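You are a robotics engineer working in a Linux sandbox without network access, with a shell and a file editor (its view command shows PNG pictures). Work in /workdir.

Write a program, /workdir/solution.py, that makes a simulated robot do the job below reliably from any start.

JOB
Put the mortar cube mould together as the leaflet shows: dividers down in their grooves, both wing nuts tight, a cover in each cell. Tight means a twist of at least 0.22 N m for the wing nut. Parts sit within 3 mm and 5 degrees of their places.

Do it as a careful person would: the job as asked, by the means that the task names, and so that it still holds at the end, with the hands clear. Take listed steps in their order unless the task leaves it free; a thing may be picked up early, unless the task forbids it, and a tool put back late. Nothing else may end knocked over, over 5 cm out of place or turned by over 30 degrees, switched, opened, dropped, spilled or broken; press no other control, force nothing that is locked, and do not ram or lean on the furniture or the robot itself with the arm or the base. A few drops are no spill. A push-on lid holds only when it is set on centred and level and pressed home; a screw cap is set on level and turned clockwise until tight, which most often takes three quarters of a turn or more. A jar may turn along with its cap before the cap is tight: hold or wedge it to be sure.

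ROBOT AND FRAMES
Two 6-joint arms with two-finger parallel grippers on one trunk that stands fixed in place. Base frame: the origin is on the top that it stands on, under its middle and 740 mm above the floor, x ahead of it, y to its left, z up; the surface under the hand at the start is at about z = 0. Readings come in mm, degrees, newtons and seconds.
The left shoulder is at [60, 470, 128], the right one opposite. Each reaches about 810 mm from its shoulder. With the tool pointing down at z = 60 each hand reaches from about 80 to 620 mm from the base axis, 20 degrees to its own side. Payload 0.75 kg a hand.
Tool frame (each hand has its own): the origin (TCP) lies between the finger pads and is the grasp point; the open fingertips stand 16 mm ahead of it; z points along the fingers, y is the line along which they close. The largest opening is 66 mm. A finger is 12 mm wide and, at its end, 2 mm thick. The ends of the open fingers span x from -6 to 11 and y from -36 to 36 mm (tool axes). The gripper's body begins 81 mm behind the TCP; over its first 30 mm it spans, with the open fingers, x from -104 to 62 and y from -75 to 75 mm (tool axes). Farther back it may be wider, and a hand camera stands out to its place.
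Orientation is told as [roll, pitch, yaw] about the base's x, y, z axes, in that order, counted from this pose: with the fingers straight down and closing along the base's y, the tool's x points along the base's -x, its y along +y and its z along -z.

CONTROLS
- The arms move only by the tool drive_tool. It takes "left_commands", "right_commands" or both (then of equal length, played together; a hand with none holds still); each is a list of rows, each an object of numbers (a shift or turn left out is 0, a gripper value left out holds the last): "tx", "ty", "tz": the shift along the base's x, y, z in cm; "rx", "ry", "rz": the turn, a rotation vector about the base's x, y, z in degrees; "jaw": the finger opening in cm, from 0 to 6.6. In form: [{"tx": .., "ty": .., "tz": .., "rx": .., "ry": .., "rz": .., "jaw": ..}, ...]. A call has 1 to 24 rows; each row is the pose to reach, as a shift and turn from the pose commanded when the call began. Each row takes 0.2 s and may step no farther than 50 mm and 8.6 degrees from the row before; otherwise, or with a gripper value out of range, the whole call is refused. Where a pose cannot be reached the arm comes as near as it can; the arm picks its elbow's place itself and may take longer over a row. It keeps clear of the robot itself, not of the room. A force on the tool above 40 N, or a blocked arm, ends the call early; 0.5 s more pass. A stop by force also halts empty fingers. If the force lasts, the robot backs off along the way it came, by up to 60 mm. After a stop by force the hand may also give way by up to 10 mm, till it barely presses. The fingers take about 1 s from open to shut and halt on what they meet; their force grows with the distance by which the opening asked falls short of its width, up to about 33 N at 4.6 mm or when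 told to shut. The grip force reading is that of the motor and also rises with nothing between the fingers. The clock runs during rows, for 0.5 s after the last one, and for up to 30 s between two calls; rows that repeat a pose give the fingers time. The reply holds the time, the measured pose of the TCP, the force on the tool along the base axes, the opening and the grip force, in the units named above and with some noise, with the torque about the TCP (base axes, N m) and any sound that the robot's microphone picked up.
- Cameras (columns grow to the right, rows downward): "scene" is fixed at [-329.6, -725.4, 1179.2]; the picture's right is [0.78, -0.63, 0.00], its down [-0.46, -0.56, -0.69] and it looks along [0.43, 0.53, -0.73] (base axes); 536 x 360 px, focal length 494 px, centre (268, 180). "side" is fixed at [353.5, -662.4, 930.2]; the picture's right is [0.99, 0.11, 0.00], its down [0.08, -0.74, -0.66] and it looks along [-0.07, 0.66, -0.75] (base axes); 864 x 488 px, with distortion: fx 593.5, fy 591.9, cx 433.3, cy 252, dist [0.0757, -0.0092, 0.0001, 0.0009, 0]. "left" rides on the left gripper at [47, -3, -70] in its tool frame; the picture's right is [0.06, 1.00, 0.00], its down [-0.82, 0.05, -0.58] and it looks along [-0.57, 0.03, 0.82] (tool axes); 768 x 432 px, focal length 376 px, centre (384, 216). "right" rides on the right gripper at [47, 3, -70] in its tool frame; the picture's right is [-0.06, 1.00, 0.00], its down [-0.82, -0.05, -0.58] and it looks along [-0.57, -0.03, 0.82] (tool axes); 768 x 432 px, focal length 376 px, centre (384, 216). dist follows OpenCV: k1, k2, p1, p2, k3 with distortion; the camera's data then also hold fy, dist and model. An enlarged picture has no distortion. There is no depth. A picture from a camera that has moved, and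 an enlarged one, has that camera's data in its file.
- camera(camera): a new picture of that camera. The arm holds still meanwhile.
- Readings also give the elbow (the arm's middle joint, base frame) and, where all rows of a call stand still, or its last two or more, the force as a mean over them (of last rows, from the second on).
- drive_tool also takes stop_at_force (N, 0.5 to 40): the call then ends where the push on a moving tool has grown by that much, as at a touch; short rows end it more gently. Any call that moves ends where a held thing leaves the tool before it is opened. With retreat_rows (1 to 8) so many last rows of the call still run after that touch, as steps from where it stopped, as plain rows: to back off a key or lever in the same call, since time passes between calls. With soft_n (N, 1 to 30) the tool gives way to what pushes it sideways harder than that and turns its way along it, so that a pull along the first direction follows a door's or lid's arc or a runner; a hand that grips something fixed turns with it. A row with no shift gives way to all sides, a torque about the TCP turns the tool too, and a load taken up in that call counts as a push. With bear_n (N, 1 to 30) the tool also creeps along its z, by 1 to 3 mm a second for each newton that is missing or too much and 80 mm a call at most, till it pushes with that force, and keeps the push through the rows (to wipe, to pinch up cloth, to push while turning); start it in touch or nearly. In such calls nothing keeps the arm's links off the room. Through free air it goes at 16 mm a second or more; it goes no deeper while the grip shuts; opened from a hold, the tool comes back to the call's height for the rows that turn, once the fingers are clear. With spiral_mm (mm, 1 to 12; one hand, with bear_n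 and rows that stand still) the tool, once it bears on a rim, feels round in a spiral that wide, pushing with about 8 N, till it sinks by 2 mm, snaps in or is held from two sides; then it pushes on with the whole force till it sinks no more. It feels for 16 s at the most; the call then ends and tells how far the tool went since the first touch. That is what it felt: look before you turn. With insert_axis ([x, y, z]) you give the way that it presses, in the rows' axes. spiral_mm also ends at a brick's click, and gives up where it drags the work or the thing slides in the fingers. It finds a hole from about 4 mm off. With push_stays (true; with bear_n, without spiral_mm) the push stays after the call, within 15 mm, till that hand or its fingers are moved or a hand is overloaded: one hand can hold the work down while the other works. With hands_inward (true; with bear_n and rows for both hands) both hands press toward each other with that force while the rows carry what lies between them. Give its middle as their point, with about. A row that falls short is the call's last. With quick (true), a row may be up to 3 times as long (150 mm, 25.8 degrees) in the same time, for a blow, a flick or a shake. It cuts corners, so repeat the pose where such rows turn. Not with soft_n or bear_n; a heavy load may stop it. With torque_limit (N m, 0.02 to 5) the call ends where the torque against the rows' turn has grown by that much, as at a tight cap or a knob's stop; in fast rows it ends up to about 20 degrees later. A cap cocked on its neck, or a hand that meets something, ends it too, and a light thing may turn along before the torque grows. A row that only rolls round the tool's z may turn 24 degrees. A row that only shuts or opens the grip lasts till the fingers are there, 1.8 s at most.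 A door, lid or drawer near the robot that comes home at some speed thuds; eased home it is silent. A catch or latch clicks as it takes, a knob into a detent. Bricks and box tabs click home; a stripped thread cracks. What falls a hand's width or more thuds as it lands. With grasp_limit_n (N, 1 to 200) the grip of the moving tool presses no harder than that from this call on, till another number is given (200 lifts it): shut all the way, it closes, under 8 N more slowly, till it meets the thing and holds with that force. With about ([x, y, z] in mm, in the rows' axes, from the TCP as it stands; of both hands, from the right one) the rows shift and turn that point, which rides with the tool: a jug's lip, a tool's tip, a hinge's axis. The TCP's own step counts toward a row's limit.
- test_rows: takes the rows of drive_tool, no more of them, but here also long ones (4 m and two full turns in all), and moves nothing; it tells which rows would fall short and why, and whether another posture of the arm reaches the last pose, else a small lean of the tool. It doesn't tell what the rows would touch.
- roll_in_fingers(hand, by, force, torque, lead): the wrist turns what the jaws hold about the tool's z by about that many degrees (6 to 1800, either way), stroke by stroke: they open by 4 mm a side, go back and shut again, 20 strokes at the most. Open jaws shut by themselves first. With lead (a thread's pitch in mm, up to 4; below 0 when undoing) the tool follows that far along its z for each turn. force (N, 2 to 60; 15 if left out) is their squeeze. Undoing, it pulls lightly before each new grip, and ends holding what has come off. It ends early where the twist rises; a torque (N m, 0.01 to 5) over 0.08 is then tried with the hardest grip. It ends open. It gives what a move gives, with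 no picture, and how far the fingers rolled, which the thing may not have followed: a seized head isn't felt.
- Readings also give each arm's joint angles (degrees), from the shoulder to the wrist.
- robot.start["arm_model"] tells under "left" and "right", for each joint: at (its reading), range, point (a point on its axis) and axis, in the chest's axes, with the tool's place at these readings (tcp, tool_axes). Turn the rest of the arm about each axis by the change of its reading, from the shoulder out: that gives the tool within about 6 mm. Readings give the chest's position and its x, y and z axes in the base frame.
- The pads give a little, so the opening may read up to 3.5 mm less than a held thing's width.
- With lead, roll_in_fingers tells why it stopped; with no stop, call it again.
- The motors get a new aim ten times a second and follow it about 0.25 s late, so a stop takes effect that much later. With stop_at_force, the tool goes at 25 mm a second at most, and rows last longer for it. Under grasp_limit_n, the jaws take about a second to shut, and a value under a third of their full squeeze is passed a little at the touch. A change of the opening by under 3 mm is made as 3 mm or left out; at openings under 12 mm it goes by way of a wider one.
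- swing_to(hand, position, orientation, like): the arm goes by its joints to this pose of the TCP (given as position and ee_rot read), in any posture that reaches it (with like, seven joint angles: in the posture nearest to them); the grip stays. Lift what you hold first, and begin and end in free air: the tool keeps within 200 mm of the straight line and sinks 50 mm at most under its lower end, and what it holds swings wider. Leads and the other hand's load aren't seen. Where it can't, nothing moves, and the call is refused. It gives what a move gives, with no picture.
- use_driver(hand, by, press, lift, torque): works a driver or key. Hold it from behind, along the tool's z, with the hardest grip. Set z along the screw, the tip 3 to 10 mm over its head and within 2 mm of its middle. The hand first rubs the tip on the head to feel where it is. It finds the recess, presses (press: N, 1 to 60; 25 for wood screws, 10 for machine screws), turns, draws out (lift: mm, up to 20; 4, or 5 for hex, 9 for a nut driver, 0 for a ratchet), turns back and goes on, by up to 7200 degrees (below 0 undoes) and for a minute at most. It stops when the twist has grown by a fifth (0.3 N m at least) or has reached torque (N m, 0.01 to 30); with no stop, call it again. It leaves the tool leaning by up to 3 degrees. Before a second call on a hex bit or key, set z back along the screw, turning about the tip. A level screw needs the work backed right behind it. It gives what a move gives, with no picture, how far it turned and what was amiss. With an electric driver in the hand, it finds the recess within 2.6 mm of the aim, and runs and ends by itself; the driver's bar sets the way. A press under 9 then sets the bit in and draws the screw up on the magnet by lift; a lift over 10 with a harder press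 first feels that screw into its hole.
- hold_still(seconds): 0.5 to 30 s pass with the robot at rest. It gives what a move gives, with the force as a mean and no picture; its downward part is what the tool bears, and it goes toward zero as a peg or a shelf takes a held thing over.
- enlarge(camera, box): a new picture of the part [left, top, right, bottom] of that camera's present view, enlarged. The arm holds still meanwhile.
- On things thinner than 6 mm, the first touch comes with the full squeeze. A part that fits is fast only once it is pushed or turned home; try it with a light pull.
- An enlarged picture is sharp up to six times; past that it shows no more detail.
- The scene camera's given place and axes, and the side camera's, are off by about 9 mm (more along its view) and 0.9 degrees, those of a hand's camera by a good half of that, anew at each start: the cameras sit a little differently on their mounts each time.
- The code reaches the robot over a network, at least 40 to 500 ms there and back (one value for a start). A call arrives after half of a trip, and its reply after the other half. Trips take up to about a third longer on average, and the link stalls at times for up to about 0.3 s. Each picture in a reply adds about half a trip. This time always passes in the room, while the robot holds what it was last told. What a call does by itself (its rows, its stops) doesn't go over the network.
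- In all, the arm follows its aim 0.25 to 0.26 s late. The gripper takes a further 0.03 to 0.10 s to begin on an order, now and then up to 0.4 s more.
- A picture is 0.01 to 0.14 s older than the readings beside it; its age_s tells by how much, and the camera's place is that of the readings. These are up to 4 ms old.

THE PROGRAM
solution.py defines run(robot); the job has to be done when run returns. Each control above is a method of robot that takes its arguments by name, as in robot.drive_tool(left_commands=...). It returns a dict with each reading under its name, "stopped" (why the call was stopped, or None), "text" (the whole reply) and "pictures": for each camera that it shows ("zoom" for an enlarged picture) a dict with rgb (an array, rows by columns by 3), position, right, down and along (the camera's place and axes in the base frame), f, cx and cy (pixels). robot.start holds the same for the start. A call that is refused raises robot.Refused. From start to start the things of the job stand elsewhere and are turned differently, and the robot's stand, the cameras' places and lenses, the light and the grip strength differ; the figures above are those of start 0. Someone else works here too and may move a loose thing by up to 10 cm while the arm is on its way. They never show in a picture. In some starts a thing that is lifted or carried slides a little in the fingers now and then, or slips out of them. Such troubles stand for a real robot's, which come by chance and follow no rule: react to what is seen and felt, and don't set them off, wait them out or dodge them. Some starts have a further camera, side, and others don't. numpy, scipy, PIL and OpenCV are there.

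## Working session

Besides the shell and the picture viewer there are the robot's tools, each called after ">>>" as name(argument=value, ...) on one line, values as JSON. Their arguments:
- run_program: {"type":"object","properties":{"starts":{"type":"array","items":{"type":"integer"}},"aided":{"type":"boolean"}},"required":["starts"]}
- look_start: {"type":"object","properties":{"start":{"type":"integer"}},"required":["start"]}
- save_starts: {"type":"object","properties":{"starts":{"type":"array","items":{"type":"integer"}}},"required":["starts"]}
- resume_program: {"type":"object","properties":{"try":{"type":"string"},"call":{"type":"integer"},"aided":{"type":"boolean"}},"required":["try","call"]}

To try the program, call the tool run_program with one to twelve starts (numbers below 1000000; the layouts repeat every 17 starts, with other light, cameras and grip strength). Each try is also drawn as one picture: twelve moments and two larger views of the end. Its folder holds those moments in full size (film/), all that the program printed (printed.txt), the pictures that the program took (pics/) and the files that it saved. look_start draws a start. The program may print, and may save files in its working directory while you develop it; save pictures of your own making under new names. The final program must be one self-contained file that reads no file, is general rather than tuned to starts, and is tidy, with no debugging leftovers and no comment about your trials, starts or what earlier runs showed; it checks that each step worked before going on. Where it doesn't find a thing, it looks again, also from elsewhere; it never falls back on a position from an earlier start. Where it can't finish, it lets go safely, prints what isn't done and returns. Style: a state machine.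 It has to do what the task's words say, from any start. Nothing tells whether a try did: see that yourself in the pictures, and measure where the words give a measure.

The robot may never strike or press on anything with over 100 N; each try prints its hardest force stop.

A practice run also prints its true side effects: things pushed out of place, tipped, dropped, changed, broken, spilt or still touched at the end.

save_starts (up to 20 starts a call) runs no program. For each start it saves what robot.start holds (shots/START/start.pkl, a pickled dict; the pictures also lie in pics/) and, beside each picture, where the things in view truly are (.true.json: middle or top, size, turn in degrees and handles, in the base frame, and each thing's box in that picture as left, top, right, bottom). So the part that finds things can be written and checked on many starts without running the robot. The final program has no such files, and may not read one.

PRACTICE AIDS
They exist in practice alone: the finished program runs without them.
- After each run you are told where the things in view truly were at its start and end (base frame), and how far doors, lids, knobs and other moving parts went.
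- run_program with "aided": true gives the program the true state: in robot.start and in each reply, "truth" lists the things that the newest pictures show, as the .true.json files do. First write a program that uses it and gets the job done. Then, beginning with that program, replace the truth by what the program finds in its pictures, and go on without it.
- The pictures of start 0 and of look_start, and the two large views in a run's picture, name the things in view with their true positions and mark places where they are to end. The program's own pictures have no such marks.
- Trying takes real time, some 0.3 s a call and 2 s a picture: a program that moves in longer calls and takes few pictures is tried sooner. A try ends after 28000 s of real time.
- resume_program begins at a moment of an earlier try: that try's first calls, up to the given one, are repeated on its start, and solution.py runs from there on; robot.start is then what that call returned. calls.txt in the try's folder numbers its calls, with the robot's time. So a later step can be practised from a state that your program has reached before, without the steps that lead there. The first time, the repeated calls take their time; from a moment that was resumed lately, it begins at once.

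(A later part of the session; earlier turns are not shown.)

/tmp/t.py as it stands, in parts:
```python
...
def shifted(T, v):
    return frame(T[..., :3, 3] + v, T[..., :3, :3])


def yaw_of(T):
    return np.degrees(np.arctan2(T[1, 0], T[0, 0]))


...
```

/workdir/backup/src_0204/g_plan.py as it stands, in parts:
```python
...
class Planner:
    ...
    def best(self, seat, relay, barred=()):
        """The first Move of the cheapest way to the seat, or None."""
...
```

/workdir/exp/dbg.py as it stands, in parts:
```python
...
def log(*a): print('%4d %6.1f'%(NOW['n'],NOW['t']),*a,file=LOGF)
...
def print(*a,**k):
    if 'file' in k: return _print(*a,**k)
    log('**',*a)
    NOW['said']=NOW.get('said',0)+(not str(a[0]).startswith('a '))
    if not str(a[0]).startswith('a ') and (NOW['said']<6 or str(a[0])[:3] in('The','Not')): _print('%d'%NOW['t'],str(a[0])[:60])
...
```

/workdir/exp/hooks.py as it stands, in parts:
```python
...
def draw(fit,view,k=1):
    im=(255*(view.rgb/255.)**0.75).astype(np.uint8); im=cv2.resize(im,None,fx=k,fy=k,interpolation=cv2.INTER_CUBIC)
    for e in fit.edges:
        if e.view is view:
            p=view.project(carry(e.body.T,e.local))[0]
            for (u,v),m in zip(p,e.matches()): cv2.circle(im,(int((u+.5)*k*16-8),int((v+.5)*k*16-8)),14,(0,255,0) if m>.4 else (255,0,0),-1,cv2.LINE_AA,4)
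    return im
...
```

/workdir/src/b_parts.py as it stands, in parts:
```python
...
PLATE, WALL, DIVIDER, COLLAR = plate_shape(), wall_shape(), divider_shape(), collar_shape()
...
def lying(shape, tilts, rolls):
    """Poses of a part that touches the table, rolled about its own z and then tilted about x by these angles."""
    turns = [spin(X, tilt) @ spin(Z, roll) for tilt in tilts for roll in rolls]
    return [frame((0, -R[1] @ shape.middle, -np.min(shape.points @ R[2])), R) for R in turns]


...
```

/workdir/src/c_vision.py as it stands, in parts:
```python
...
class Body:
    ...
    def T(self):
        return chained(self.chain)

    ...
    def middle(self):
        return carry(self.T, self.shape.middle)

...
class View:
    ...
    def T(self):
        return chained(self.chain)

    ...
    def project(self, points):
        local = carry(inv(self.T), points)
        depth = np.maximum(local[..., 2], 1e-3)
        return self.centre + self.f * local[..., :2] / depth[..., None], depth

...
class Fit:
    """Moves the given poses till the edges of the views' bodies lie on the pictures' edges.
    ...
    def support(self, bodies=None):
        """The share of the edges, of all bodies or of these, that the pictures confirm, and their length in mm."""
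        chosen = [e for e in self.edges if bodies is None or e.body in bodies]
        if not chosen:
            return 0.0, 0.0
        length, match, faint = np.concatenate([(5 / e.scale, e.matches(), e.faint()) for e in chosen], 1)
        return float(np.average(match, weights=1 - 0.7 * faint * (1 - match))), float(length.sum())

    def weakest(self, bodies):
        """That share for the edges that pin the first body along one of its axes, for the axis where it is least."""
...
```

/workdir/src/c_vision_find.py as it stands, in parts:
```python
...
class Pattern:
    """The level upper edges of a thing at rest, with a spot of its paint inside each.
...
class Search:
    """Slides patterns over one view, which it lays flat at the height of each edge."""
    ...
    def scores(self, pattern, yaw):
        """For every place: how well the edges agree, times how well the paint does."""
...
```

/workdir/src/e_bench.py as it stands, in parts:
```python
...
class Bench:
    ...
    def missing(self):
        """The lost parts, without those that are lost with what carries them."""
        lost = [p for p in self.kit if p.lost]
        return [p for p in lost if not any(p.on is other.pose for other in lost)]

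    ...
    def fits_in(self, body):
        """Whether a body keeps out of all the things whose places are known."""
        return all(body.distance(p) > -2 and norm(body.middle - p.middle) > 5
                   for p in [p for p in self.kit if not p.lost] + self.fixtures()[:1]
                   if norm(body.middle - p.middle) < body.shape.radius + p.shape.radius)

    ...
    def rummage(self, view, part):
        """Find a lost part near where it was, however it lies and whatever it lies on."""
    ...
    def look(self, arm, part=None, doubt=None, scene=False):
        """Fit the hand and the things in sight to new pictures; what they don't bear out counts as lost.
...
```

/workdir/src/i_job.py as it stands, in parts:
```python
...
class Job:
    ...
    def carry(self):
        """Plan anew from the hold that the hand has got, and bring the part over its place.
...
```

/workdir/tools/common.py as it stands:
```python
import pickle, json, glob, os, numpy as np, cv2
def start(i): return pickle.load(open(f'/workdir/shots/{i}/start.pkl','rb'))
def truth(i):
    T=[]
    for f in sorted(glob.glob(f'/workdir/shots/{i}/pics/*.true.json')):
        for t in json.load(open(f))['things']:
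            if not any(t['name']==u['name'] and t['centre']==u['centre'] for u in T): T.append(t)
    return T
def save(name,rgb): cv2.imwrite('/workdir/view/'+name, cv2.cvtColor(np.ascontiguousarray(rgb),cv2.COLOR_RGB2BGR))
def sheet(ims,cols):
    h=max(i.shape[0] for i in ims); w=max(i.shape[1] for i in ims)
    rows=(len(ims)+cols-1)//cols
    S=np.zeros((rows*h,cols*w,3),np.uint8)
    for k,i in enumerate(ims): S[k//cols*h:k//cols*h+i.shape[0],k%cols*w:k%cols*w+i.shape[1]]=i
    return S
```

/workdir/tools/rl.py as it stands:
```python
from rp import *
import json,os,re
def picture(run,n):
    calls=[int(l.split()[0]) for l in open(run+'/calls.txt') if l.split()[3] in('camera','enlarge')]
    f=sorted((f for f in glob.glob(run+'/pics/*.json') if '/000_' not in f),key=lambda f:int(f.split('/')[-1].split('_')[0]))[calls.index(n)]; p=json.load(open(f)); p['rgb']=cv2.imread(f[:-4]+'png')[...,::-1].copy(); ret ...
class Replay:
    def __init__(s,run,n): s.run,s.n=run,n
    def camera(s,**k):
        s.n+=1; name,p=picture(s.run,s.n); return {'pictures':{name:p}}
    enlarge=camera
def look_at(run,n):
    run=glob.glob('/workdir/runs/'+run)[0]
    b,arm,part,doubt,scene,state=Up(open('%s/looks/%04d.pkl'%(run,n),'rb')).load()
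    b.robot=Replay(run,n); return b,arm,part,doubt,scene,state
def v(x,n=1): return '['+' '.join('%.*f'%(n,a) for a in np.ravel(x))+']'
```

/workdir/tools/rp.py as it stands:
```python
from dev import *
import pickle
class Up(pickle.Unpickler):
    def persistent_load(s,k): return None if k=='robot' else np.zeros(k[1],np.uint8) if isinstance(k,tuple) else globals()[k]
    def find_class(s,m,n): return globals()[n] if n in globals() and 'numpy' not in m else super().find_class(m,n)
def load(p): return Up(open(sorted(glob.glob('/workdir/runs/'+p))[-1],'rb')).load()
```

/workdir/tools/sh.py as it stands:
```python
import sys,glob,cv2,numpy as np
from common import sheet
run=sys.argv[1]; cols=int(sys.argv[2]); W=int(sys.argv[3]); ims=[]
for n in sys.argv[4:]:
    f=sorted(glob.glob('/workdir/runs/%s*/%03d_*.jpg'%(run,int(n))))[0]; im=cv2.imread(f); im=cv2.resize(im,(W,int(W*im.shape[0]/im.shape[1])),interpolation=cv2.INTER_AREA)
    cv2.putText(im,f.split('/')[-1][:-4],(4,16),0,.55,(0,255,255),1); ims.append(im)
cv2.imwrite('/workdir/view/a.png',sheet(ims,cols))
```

```bash
cd /workdir; python tools/sh.py 049_start149 2 800 40 41 43 46; sed -n '1,/def finds/p' src/c_vision_find.py
```

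```text
# ---------------------------------------------------------------- finding things in a picture


class Pattern:
    """The level upper edges of a thing at rest, with a spot of its paint inside each.

    Its members are shapes with their poses; it looks the same after a turn by period degrees.
    """

    MARKS = 70

    def __init__(self, members, period):
        self.members, marks = members, []
        for shape, T in members:
            s = shape.samples @ T[:3, :3].T
            s[:, 0] += T[:3, 3]
            for face in (0, 1):
                upper = s[(s[:, 2 + face, 2] > 0.4) & (np.abs(s[:, 1, 2]) < 0.4)]
                hidden = [np.any([other.hides(carry(inv(W), upper[:, 0] + Z), carry(inv(W), 5000 * (Z + side)))
                                  for other, W in members], 0) for side in (0 * Z, X, -X, Y, -Y)]
                upper = upper[np.sum(hidden, 0) + hidden[0] < 2]
                marks += [(p, np.degrees(np.arctan2(t[1], t[0])), p + 2.5 * inward, shape.paint)
                          for p, t, inward in upper[:, [0, 1, 4 + face]]]
        self.marks = [marks[k] for k in np.linspace(0, len(marks) - 1, self.MARKS).astype(int)]
        self.radius = max(norm(mark[0][:2]) for mark in self.marks)
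        self.yaws = np.linspace(0, period, int(np.radians(period) * self.radius / 4) + 1, endpoint=False)


class Search:
    """Slides patterns over one view, which it lays flat at the height of each edge."""

    CELL, BORDER, WAYS, UNSEEN = 2.0, 135, 12, 30
    # From and to, relative to the table's colour: the logarithms of brightness, red by blue, and red by green.
    TOPS = {"grey": ((0.2, 9), (-0.45, -0.12), (-9, 9)), "dark": ((-9, 0.15), (-0.42, -0.14), (-9, 9)),
            "blue": ((-9, 9), (-9, -0.48), (-9, 9)), "orange": ((-9, 9), (0.4, 9), (0.24, 9)),
            "brass": ((-9, 9), (0.2, 9), (-9, 0.22)), "wood": ((-9, 9), (0.12, 0.55), (-9, 0.22)),
            "white": ((0.4, 9), (-0.4, 0.05), (-9, 9))}

    def __init__(self, view, low, high):
        self.view, self.low = copy.copy(view), np.array(low, float)
        self.view.screens = []
        self.size = ((np.array(high) - low) / self.CELL).astype(int) + 1
        self.filled, self.layers = np.zeros(view.size[::-1], np.uint8), {}
        for body in view.bodies + view.screens:
            self.cover(body)
        colour, seen = self.flattened(0)
        inner = (slice(self.BORDER, -self.BORDER),) * 2
        self.table = np.median(np.log(colour[inner][seen[inner]] + 3), 0) if seen[inner].any() else np.zeros(3)

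    def cover(self, body):
        """Note in each pixel up to what height a known body hides things."""
        self.view.screens.append(body)
        for solid in body.shape.solids:
            points = carry(body.T, solid.skin(60))
            pixels, depth = self.view.project(points)
            if np.sum(depth > 10) > 2:
                outline, top = cv2.convexHull(pixels[depth > 10].astype(np.int32)), min(points[:, 2].max() + 10, 255)
                self.filled = np.maximum(self.filled, cv2.fillConvexPoly(0 * self.filled, outline, int(top)))
        self.layers = {}

    def flattened(self, height):
        """The picture as a map of the level at this height, and where that map tells something."""
        view = self.view
        level = np.c_[X * self.CELL, Y * self.CELL, [*(self.low - self.BORDER * self.CELL), height]]
        level[:, 2] -= view.T[:3, 3]
        H = np.c_[X * view.f, Y * view.f, [*view.centre, 1]] @ view.T[:3, :3].T @ level
        size = tuple(map(int, self.size + 2 * self.BORDER))
        colour, free = (cv2.warpPerspective(image, H, size, flags=cv2.INTER_LINEAR | cv2.WARP_INVERSE_MAP)
                        for image in (view.level(1), np.uint8(255) * (self.filled <= min(height, 254))))
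        ahead = H[2, 0] * np.arange(size[0]) + H[2, 1] * np.arange(size[1])[:, None] + H[2, 2] > 20
        return colour, cv2.erode(np.uint8(ahead & (free > 200)), np.ones((3, 3))) > 0

    def layer(self, height, kind):
        """From 0 to 100, over a level: an edge that runs in the way with this number, or this paint."""
        height = 2 * round(height / 2)
        if height not in self.layers:
            colour, seen = self.flattened(height)
            dx, dy = (cv2.Sobel(np.sqrt(colour + 10), -1, *way, scale=0.25) for way in ((1, 0), (0, 1)))
            xx, xy, yy = (np.einsum("ijk,ijk->ij", a, b) for a, b in ((dx, dx), (dx, dy), (dy, dy)))
            r, g, b = np.moveaxis(np.log(colour + 3) - np.float32(self.table), 2, 0)
            self.layers[height] = dict(seen=seen, slopes=(xx, xy, yy), tints=((r + g + b) / 3, r - b, r - g))
        layers = self.layers[height]
        if kind not in layers:
            if kind in self.TOPS:
                like = np.prod([np.clip(np.minimum(tint - low, high - tint) / 0.1 + 0.5, 0, 1)
                                for tint, (low, high) in zip(layers["tints"], self.TOPS[kind])], 0)
            else:
                (xx, xy, yy), (c, s) = layers["slopes"], map(float, spin(Z, kind * 180 / self.WAYS)[:2, 0])
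                across = (s * s * xx - 2 * s * c * xy + c * c * yy) / (xx + yy + 1e-6)
                like = np.square(np.square(np.square(across))) * (xx + yy) / (xx + yy + 0.3)
            like = cv2.dilate(np.uint8(100 * like * layers["seen"]), np.ones((3, 3)))
            layers[kind] = np.maximum(like, np.uint8(self.UNSEEN) * ~layers["seen"]).astype(np.uint16)
        return layers[kind]

    def scores(self, pattern, yaw):
        """For every place: how well the edges agree, times how well the paint does."""
        R, (width, height) = spin(Z, yaw), self.size
        sums = np.zeros((2, height, width), np.uint16)
        for point, way, spot, paint in pattern.marks:
            for total, p, kind in zip(sums, (point, spot), (round((way + yaw) / 180 * self.WAYS) % self.WAYS, paint)):
                column, row = np.round((R @ p)[:2] / self.CELL).astype(int) + self.BORDER
                total += self.layer(p[2], kind)[row:row + height, column:column + width]
        return cv2.blur(np.float32(sums[0]) * sums[1], (3, 3)) / (100 * pattern.MARKS) ** 2

    def guesses(self, pattern, count):
        """The best few poses of a pattern, with their scores."""
        peaks, chosen = [], []
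        for yaw in pattern.yaws:
            scores = self.scores(pattern, yaw)
            for _ in range(4):
                _, score, _, place = cv2.minMaxLoc(scores)
                peaks.append((score, yaw, self.low + self.CELL * np.array(place)))
                cv2.circle(scores, place, 10, 0, -1)
        for score, yaw, place in sorted(peaks, key=lambda peak: -peak[0]):
            if score > 0.35 and all(norm(place - p) > 20 or abs(wrap(yaw - a)) > 25 for _, a, p in chosen):
                chosen.append((score, yaw, place))
        return [(score, flat(*place, yaw)) for score, yaw, place in chosen[:count]]

    def finds(self, pattern, count, least):
```

View /workdir/view/a.png

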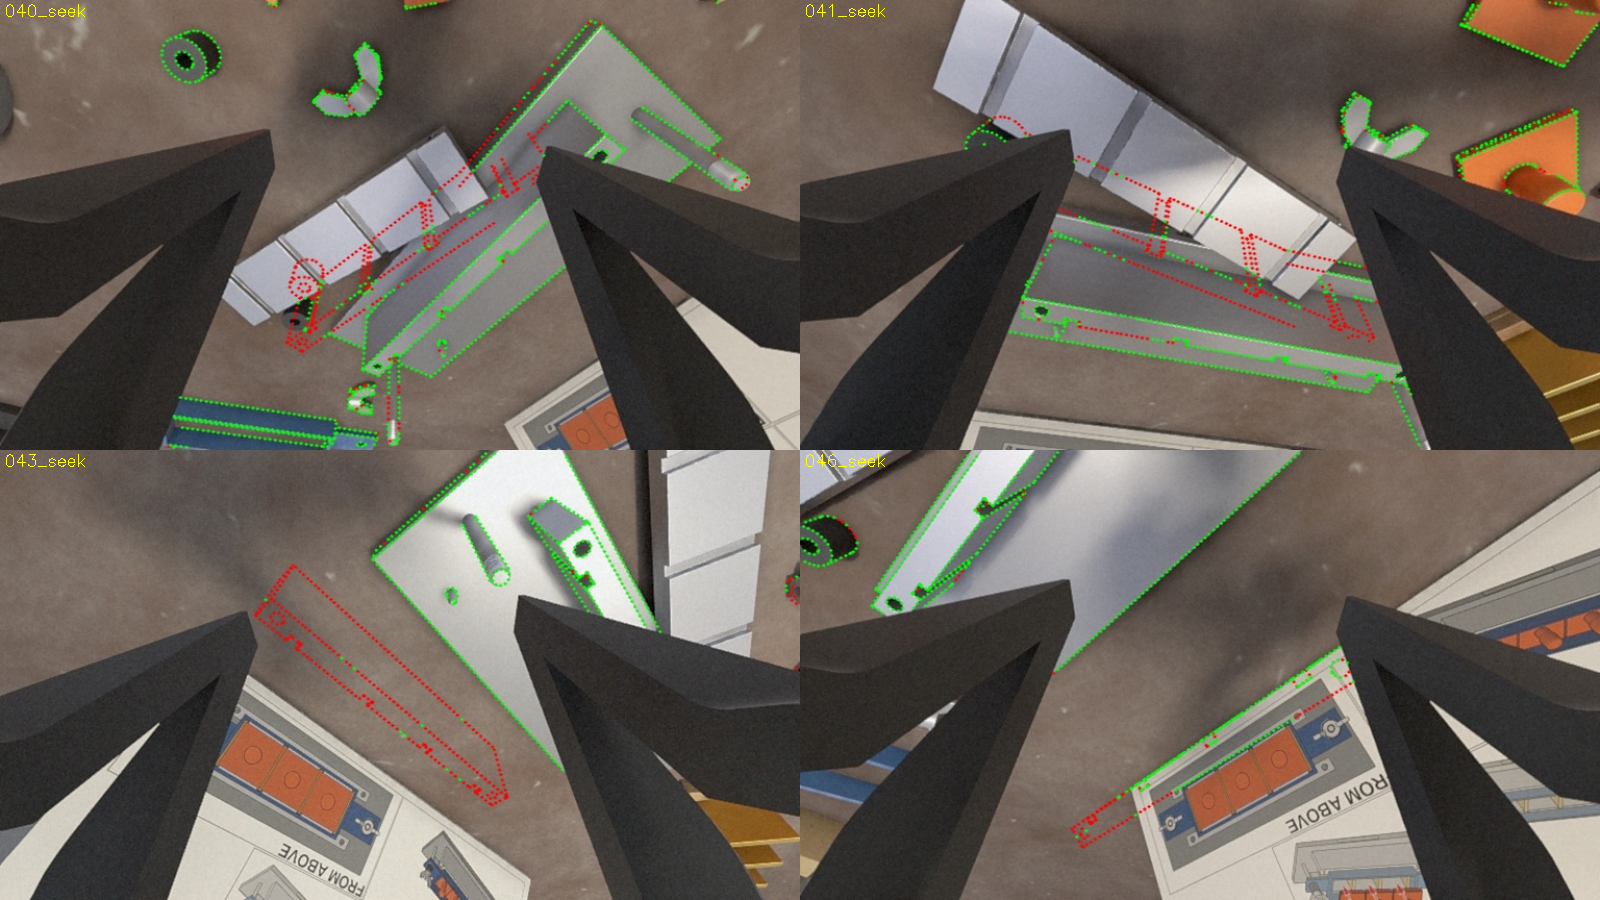

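```bash
cd /workdir/tools; cat > t36.py <<'E'
# replay of a seek look with rummage: t36.py run n
from rl import *
from common import sheet
run=sys.argv[1]; ims=[]
for n in map(int,sys.argv[2:]):
    b,arm,part,doubt,scene,state=look_at(run,n); p=[p for p in b.missing() if p.handled][0]
    view=b.look(arm,part,doubt); print('lost at',v(p.middle),p.shape.name)
    _f=Fit.__init__; R=[]
    def f(self,views,*a,**k):
        B=views[0].bodies[0]; T0=B.T; _f(self,views,*a,**k)
        R.append((self,views,B)); print(' ',v(carry(T0,B.shape.middle),0),v(T0[2,:3]),'->',v(B.middle,0),v(B.T[2,:3],2),'yaw %.0f'%yaw_of(B.T),v([*self.support(),self.weakest([B])],2),b.fits_in(B))
    Fit.__init__=f; t0=time.time(); b.rummage(view,p); Fit.__init__=_f; print(p.lost,v(p.middle),'%.0fs'%(time.time()-t0))
    fit,views,B=max(R,key=lambda r:(r[0].support()[0]-.5)*r[0].support()[1])
    ims+=[cv2.resize(draw(fit,x)[...,::-1],(768,450)) for x in views]
cv2.imwrite('../view/a.png',sheet(ims,2))
E
OMP_NUM_THREADS=1 python t36.py 049_start149 184 188
```

```text
lost at [288.9 41.9 25.0] wall
True [288.9 41.9 25.0] 20sTraceback (most recent call last):
  File "/workdir/tools/t36.py", line 13, in <module>
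    fit,views,B=max(R,key=lambda r:(r[0].support()[0]-.5)*r[0].support()[1])
                ~~~^^^^^^^^^^^^^^^^^^^^^^^^^^^^^^^^^^^^^^^^^^^^^^^^^^^^^^^^^
ValueError: max() iterable argument is empty
```

View /workdir/view/a.png

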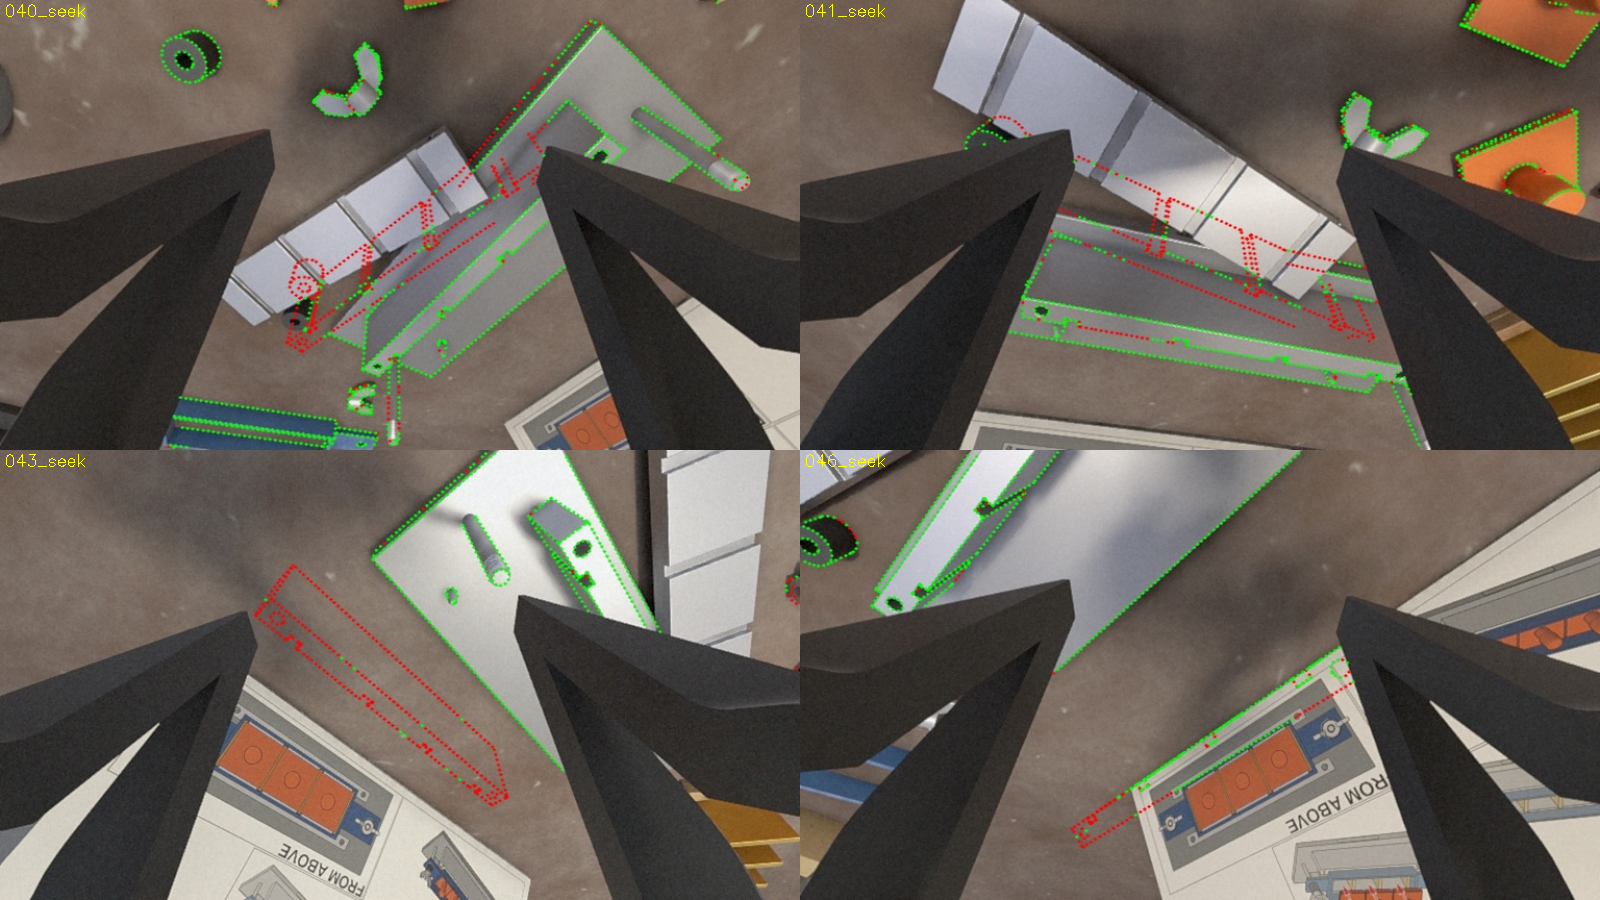

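```bash
cd /workdir/tools; cat > t37.py <<'E'
from rl import *
for n in (184,188):
    b,arm,part,doubt,scene,state=look_at('049_start149',n); p=[p for p in b.missing() if p.handled][0]
    view=b.look(arm,part,doubt); view.bodies=[q for q in b.kit if not q.lost and q.shape is WALL]
    s=Search(view,p.middle[:2]-100,p.middle[:2]+100)
    for h in (4,12,20,45):
      for rest in lying(WALL,[90],[0,180]):
        pat=Pattern([(WALL,shifted(rest,Z*(h)))],360); best=max((cv2.minMaxLoc(s.scores(pat,y))[1::2]+(y,) for y in pat.yaws))
        print(n,h,v(rest[2,:3]),'%.2f'%best[0],s.low+2*np.array(best[1]),round(best[2]))
    px=view.project(np.array([[250,16,22.],[262,50,25],[240,-20,19]]))[0].astype(int)
    for u,w in px: r,g,bl=np.log(view.rgb[w,u]+3.)-s.table; print(view.rgb[w,u],v([(r+g+bl)/3,r-bl,r-g],2))
E
OMP_NUM_THREADS=1 python t37.py; sed -n '/^def wall_shape/,/^$/p' ../src/b_parts.py
```

```text
184 4 [0.0 1.0 0.0] 0.33 [248.87  15.86] 66
184 4 [0.0 -1.0 0.0] 0.33 [248.87  13.86] 246
184 12 [0.0 1.0 0.0] 0.29 [244.87  15.86] 245
184 12 [0.0 -1.0 0.0] 0.30 [246.87  19.86] 246
184 20 [0.0 1.0 0.0] 0.27 [242.87  19.86] 66
184 20 [0.0 -1.0 0.0] 0.26 [244.87  21.86] 246
184 45 [0.0 1.0 0.0] 0.20 [228.87  27.86] 64
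184 45 [0.0 -1.0 0.0] 0.18 [240.87  49.86] 64
[170 170 182] [0.53 -0.09 -0.02]
[170 172 183] [0.54 -0.09 -0.03]
[156 159 171] [0.46 -0.11 -0.04]
188 4 [0.0 1.0 0.0] 0.14 [258.87  39.86] 247
188 4 [0.0 -1.0 0.0] 0.13 [276.87 -58.14] 159
188 12 [0.0 1.0 0.0] 0.15 [256.87  43.86] 247
188 12 [0.0 -1.0 0.0] 0.12 [274.87 -58.14] 339
188 20 [0.0 1.0 0.0] 0.15 [254.87  47.86] 247
188 20 [0.0 -1.0 0.0] 0.12 [270.87 -58.14] 339
188 45 [0.0 1.0 0.0] 0.14 [246.87  55.86] 249
188 45 [0.0 -1.0 0.0] 0.11 [248.87  53.86] 248
[151 147 149] [0.36 0.03 -0.00]
[223 213 207] [0.71 0.09 0.02]
[121 121 136] [0.19 -0.10 -0.03]
def wall_shape():
    """Its grooves are on its -y side."""
    s = Shape("wall", "grey", 3.8)
    half, thick, groove, floor = 108, 6.95, 3.6, -3.05
    face = [(-half, -thick)]
    for x in GROOVES:
        face += [(x - groove, -thick), (x - groove, floor), (x + groove, floor), (x + groove, -thick)]
    face += [(half, -thick)]
    s.outline([(x, y, 50) for x, y in face + [(half, thick), (-half, thick)]], Z, 50)
    s.block((-half, floor, 0), (half, thick, 50))
    for (x0, _), (x1, _) in zip(face[::4], face[1::4]):
        s.block((x0, -thick, 0), (x1, 0, 50))
    for x in (-PIN_X, PIN_X):
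        s.rim(x, 0, 50, 3.5, bore=True)
    return s.finish()
```

```bash
cd /workdir; ls; wc -l src/*.py; cat mk.sh
```

```text
backup
exp
mk.sh
pics
runs
shots
solution.py
src
start0
tools
view
   230 src/a_geometry.py
   216 src/b_parts.py
   313 src/c_vision.py
   129 src/c_vision_find.py
   319 src/d_arm.py
   383 src/e_bench.py
   250 src/g_plan.py
    99 src/h_wrench.py
   396 src/i_job.py
  2335 total
#!/bin/bash
# mk.sh [experiment]: builds solution.py
cd /workdir
if [ -z "$1" ]; then cat src/*.py > solution.py; else cat src/*.py exp/hooks.py $(for e in "$@"; do echo exp/$e.py; done) > solution.py; fi
python -m py_compile solution.py && rm -rf __pycache__
```

```bash
cd /workdir; cat src/c_vision_find.py
```

```text
# ---------------------------------------------------------------- finding things in a picture


class Pattern:
    """The level upper edges of a thing at rest, with a spot of its paint inside each.

    Its members are shapes with their poses; it looks the same after a turn by period degrees.
    """

    MARKS = 70

    def __init__(self, members, period):
        self.members, marks = members, []
        for shape, T in members:
            s = shape.samples @ T[:3, :3].T
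            s[:, 0] += T[:3, 3]
            for face in (0, 1):
                upper = s[(s[:, 2 + face, 2] > 0.4) & (np.abs(s[:, 1, 2]) < 0.4)]
                hidden = [np.any([other.hides(carry(inv(W), upper[:, 0] + Z), carry(inv(W), 5000 * (Z + side)))
                                  for other, W in members], 0) for side in (0 * Z, X, -X, Y, -Y)]
                upper = upper[np.sum(hidden, 0) + hidden[0] < 2]
                marks += [(p, np.degrees(np.arctan2(t[1], t[0])), p + 2.5 * inward, shape.paint)
                          for p, t, inward in upper[:, [0, 1, 4 + face]]]
        self.marks = [marks[k] for k in np.linspace(0, len(marks) - 1, self.MARKS).astype(int)]
        self.radius = max(norm(mark[0][:2]) for mark in self.marks)
        self.yaws = np.linspace(0, period, int(np.radians(period) * self.radius / 4) + 1, endpoint=False)


class Search:
    """Slides patterns over one view, which it lays flat at the height of each edge."""

    CELL, BORDER, WAYS, UNSEEN = 2.0, 135, 12, 30
    # From and to, relative to the table's colour: the logarithms of brightness, red by blue, and red by green.
    TOPS = {"grey": ((0.2, 9), (-0.45, -0.12), (-9, 9)), "dark": ((-9, 0.15), (-0.42, -0.14), (-9, 9)),
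            "blue": ((-9, 9), (-9, -0.48), (-9, 9)), "orange": ((-9, 9), (0.4, 9), (0.24, 9)),
            "brass": ((-9, 9), (0.2, 9), (-9, 0.22)), "wood": ((-9, 9), (0.12, 0.55), (-9, 0.22)),
            "white": ((0.4, 9), (-0.4, 0.05), (-9, 9))}

    def __init__(self, view, low, high):
        self.view, self.low = copy.copy(view), np.array(low, float)
        self.view.screens = []
        self.size = ((np.array(high) - low) / self.CELL).astype(int) + 1
        self.filled, self.layers = np.zeros(view.size[::-1], np.uint8), {}
        for body in view.bodies + view.screens:
            self.cover(body)
        colour, seen = self.flattened(0)
        inner = (slice(self.BORDER, -self.BORDER),) * 2
        self.table = np.median(np.log(colour[inner][seen[inner]] + 3), 0) if seen[inner].any() else np.zeros(3)

    def cover(self, body):
        """Note in each pixel up to what height a known body hides things."""
        self.view.screens.append(body)
        for solid in body.shape.solids:
            points = carry(body.T, solid.skin(60))
            pixels, depth = self.view.project(points)
            if np.sum(depth > 10) > 2:
                outline, top = cv2.convexHull(pixels[depth > 10].astype(np.int32)), min(points[:, 2].max() + 10, 255)
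                self.filled = np.maximum(self.filled, cv2.fillConvexPoly(0 * self.filled, outline, int(top)))
        self.layers = {}

    def flattened(self, height):
        """The picture as a map of the level at this height, and where that map tells something."""
        view = self.view
        level = np.c_[X * self.CELL, Y * self.CELL, [*(self.low - self.BORDER * self.CELL), height]]
        level[:, 2] -= view.T[:3, 3]
        H = np.c_[X * view.f, Y * view.f, [*view.centre, 1]] @ view.T[:3, :3].T @ level
        size = tuple(map(int, self.size + 2 * self.BORDER))
        colour, free = (cv2.warpPerspective(image, H, size, flags=cv2.INTER_LINEAR | cv2.WARP_INVERSE_MAP)
                        for image in (view.level(1), np.uint8(255) * (self.filled <= min(height, 254))))
        ahead = H[2, 0] * np.arange(size[0]) + H[2, 1] * np.arange(size[1])[:, None] + H[2, 2] > 20
        return colour, cv2.erode(np.uint8(ahead & (free > 200)), np.ones((3, 3))) > 0

    def layer(self, height, kind):
        """From 0 to 100, over a level: an edge that runs in the way with this number, or this paint."""
        height = 2 * round(height / 2)
        if height not in self.layers:
            colour, seen = self.flattened(height)
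            dx, dy = (cv2.Sobel(np.sqrt(colour + 10), -1, *way, scale=0.25) for way in ((1, 0), (0, 1)))
            xx, xy, yy = (np.einsum("ijk,ijk->ij", a, b) for a, b in ((dx, dx), (dx, dy), (dy, dy)))
            r, g, b = np.moveaxis(np.log(colour + 3) - np.float32(self.table), 2, 0)
            self.layers[height] = dict(seen=seen, slopes=(xx, xy, yy), tints=((r + g + b) / 3, r - b, r - g))
        layers = self.layers[height]
        if kind not in layers:
            if kind in self.TOPS:
                like = np.prod([np.clip(np.minimum(tint - low, high - tint) / 0.1 + 0.5, 0, 1)
                                for tint, (low, high) in zip(layers["tints"], self.TOPS[kind])], 0)
            else:
                (xx, xy, yy), (c, s) = layers["slopes"], map(float, spin(Z, kind * 180 / self.WAYS)[:2, 0])
                across = (s * s * xx - 2 * s * c * xy + c * c * yy) / (xx + yy + 1e-6)
                like = np.square(np.square(np.square(across))) * (xx + yy) / (xx + yy + 0.3)
            like = cv2.dilate(np.uint8(100 * like * layers["seen"]), np.ones((3, 3)))
            layers[kind] = np.maximum(like, np.uint8(self.UNSEEN) * ~layers["seen"]).astype(np.uint16)
        return layers[kind]

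    def scores(self, pattern, yaw):
        """For every place: how well the edges agree, times how well the paint does."""
        R, (width, height) = spin(Z, yaw), self.size
        sums = np.zeros((2, height, width), np.uint16)
        for point, way, spot, paint in pattern.marks:
            for total, p, kind in zip(sums, (point, spot), (round((way + yaw) / 180 * self.WAYS) % self.WAYS, paint)):
                column, row = np.round((R @ p)[:2] / self.CELL).astype(int) + self.BORDER
                total += self.layer(p[2], kind)[row:row + height, column:column + width]
        return cv2.blur(np.float32(sums[0]) * sums[1], (3, 3)) / (100 * pattern.MARKS) ** 2

    def guesses(self, pattern, count):
        """The best few poses of a pattern, with their scores."""
        peaks, chosen = [], []
        for yaw in pattern.yaws:
            scores = self.scores(pattern, yaw)
            for _ in range(4):
                _, score, _, place = cv2.minMaxLoc(scores)
                peaks.append((score, yaw, self.low + self.CELL * np.array(place)))
                cv2.circle(scores, place, 10, 0, -1)
        for score, yaw, place in sorted(peaks, key=lambda peak: -peak[0]):
            if score > 0.35 and all(norm(place - p) > 20 or abs(wrap(yaw - a)) > 25 for _, a, p in chosen):
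                chosen.append((score, yaw, place))
        return [(score, flat(*place, yaw)) for score, yaw, place in chosen[:count]]

    def finds(self, pattern, count, least):
        """Those guesses that all the edges of the thing bear out, with the weight of their evidence."""
        finds = []
        for score, T in self.guesses(pattern, count):
            pose = Pose(T, flatly(2.5, 130 / pattern.radius * (len(pattern.yaws) > 1)))
            self.view.bodies = [Body(shape, pose, W) for shape, W in pattern.members]
            support, length = Fit([self.view], [pose]).support()
            if support > least and score * support ** 2 > 0.2:
                finds.append(((support - 0.5) * length, pose.T))
        return finds
```

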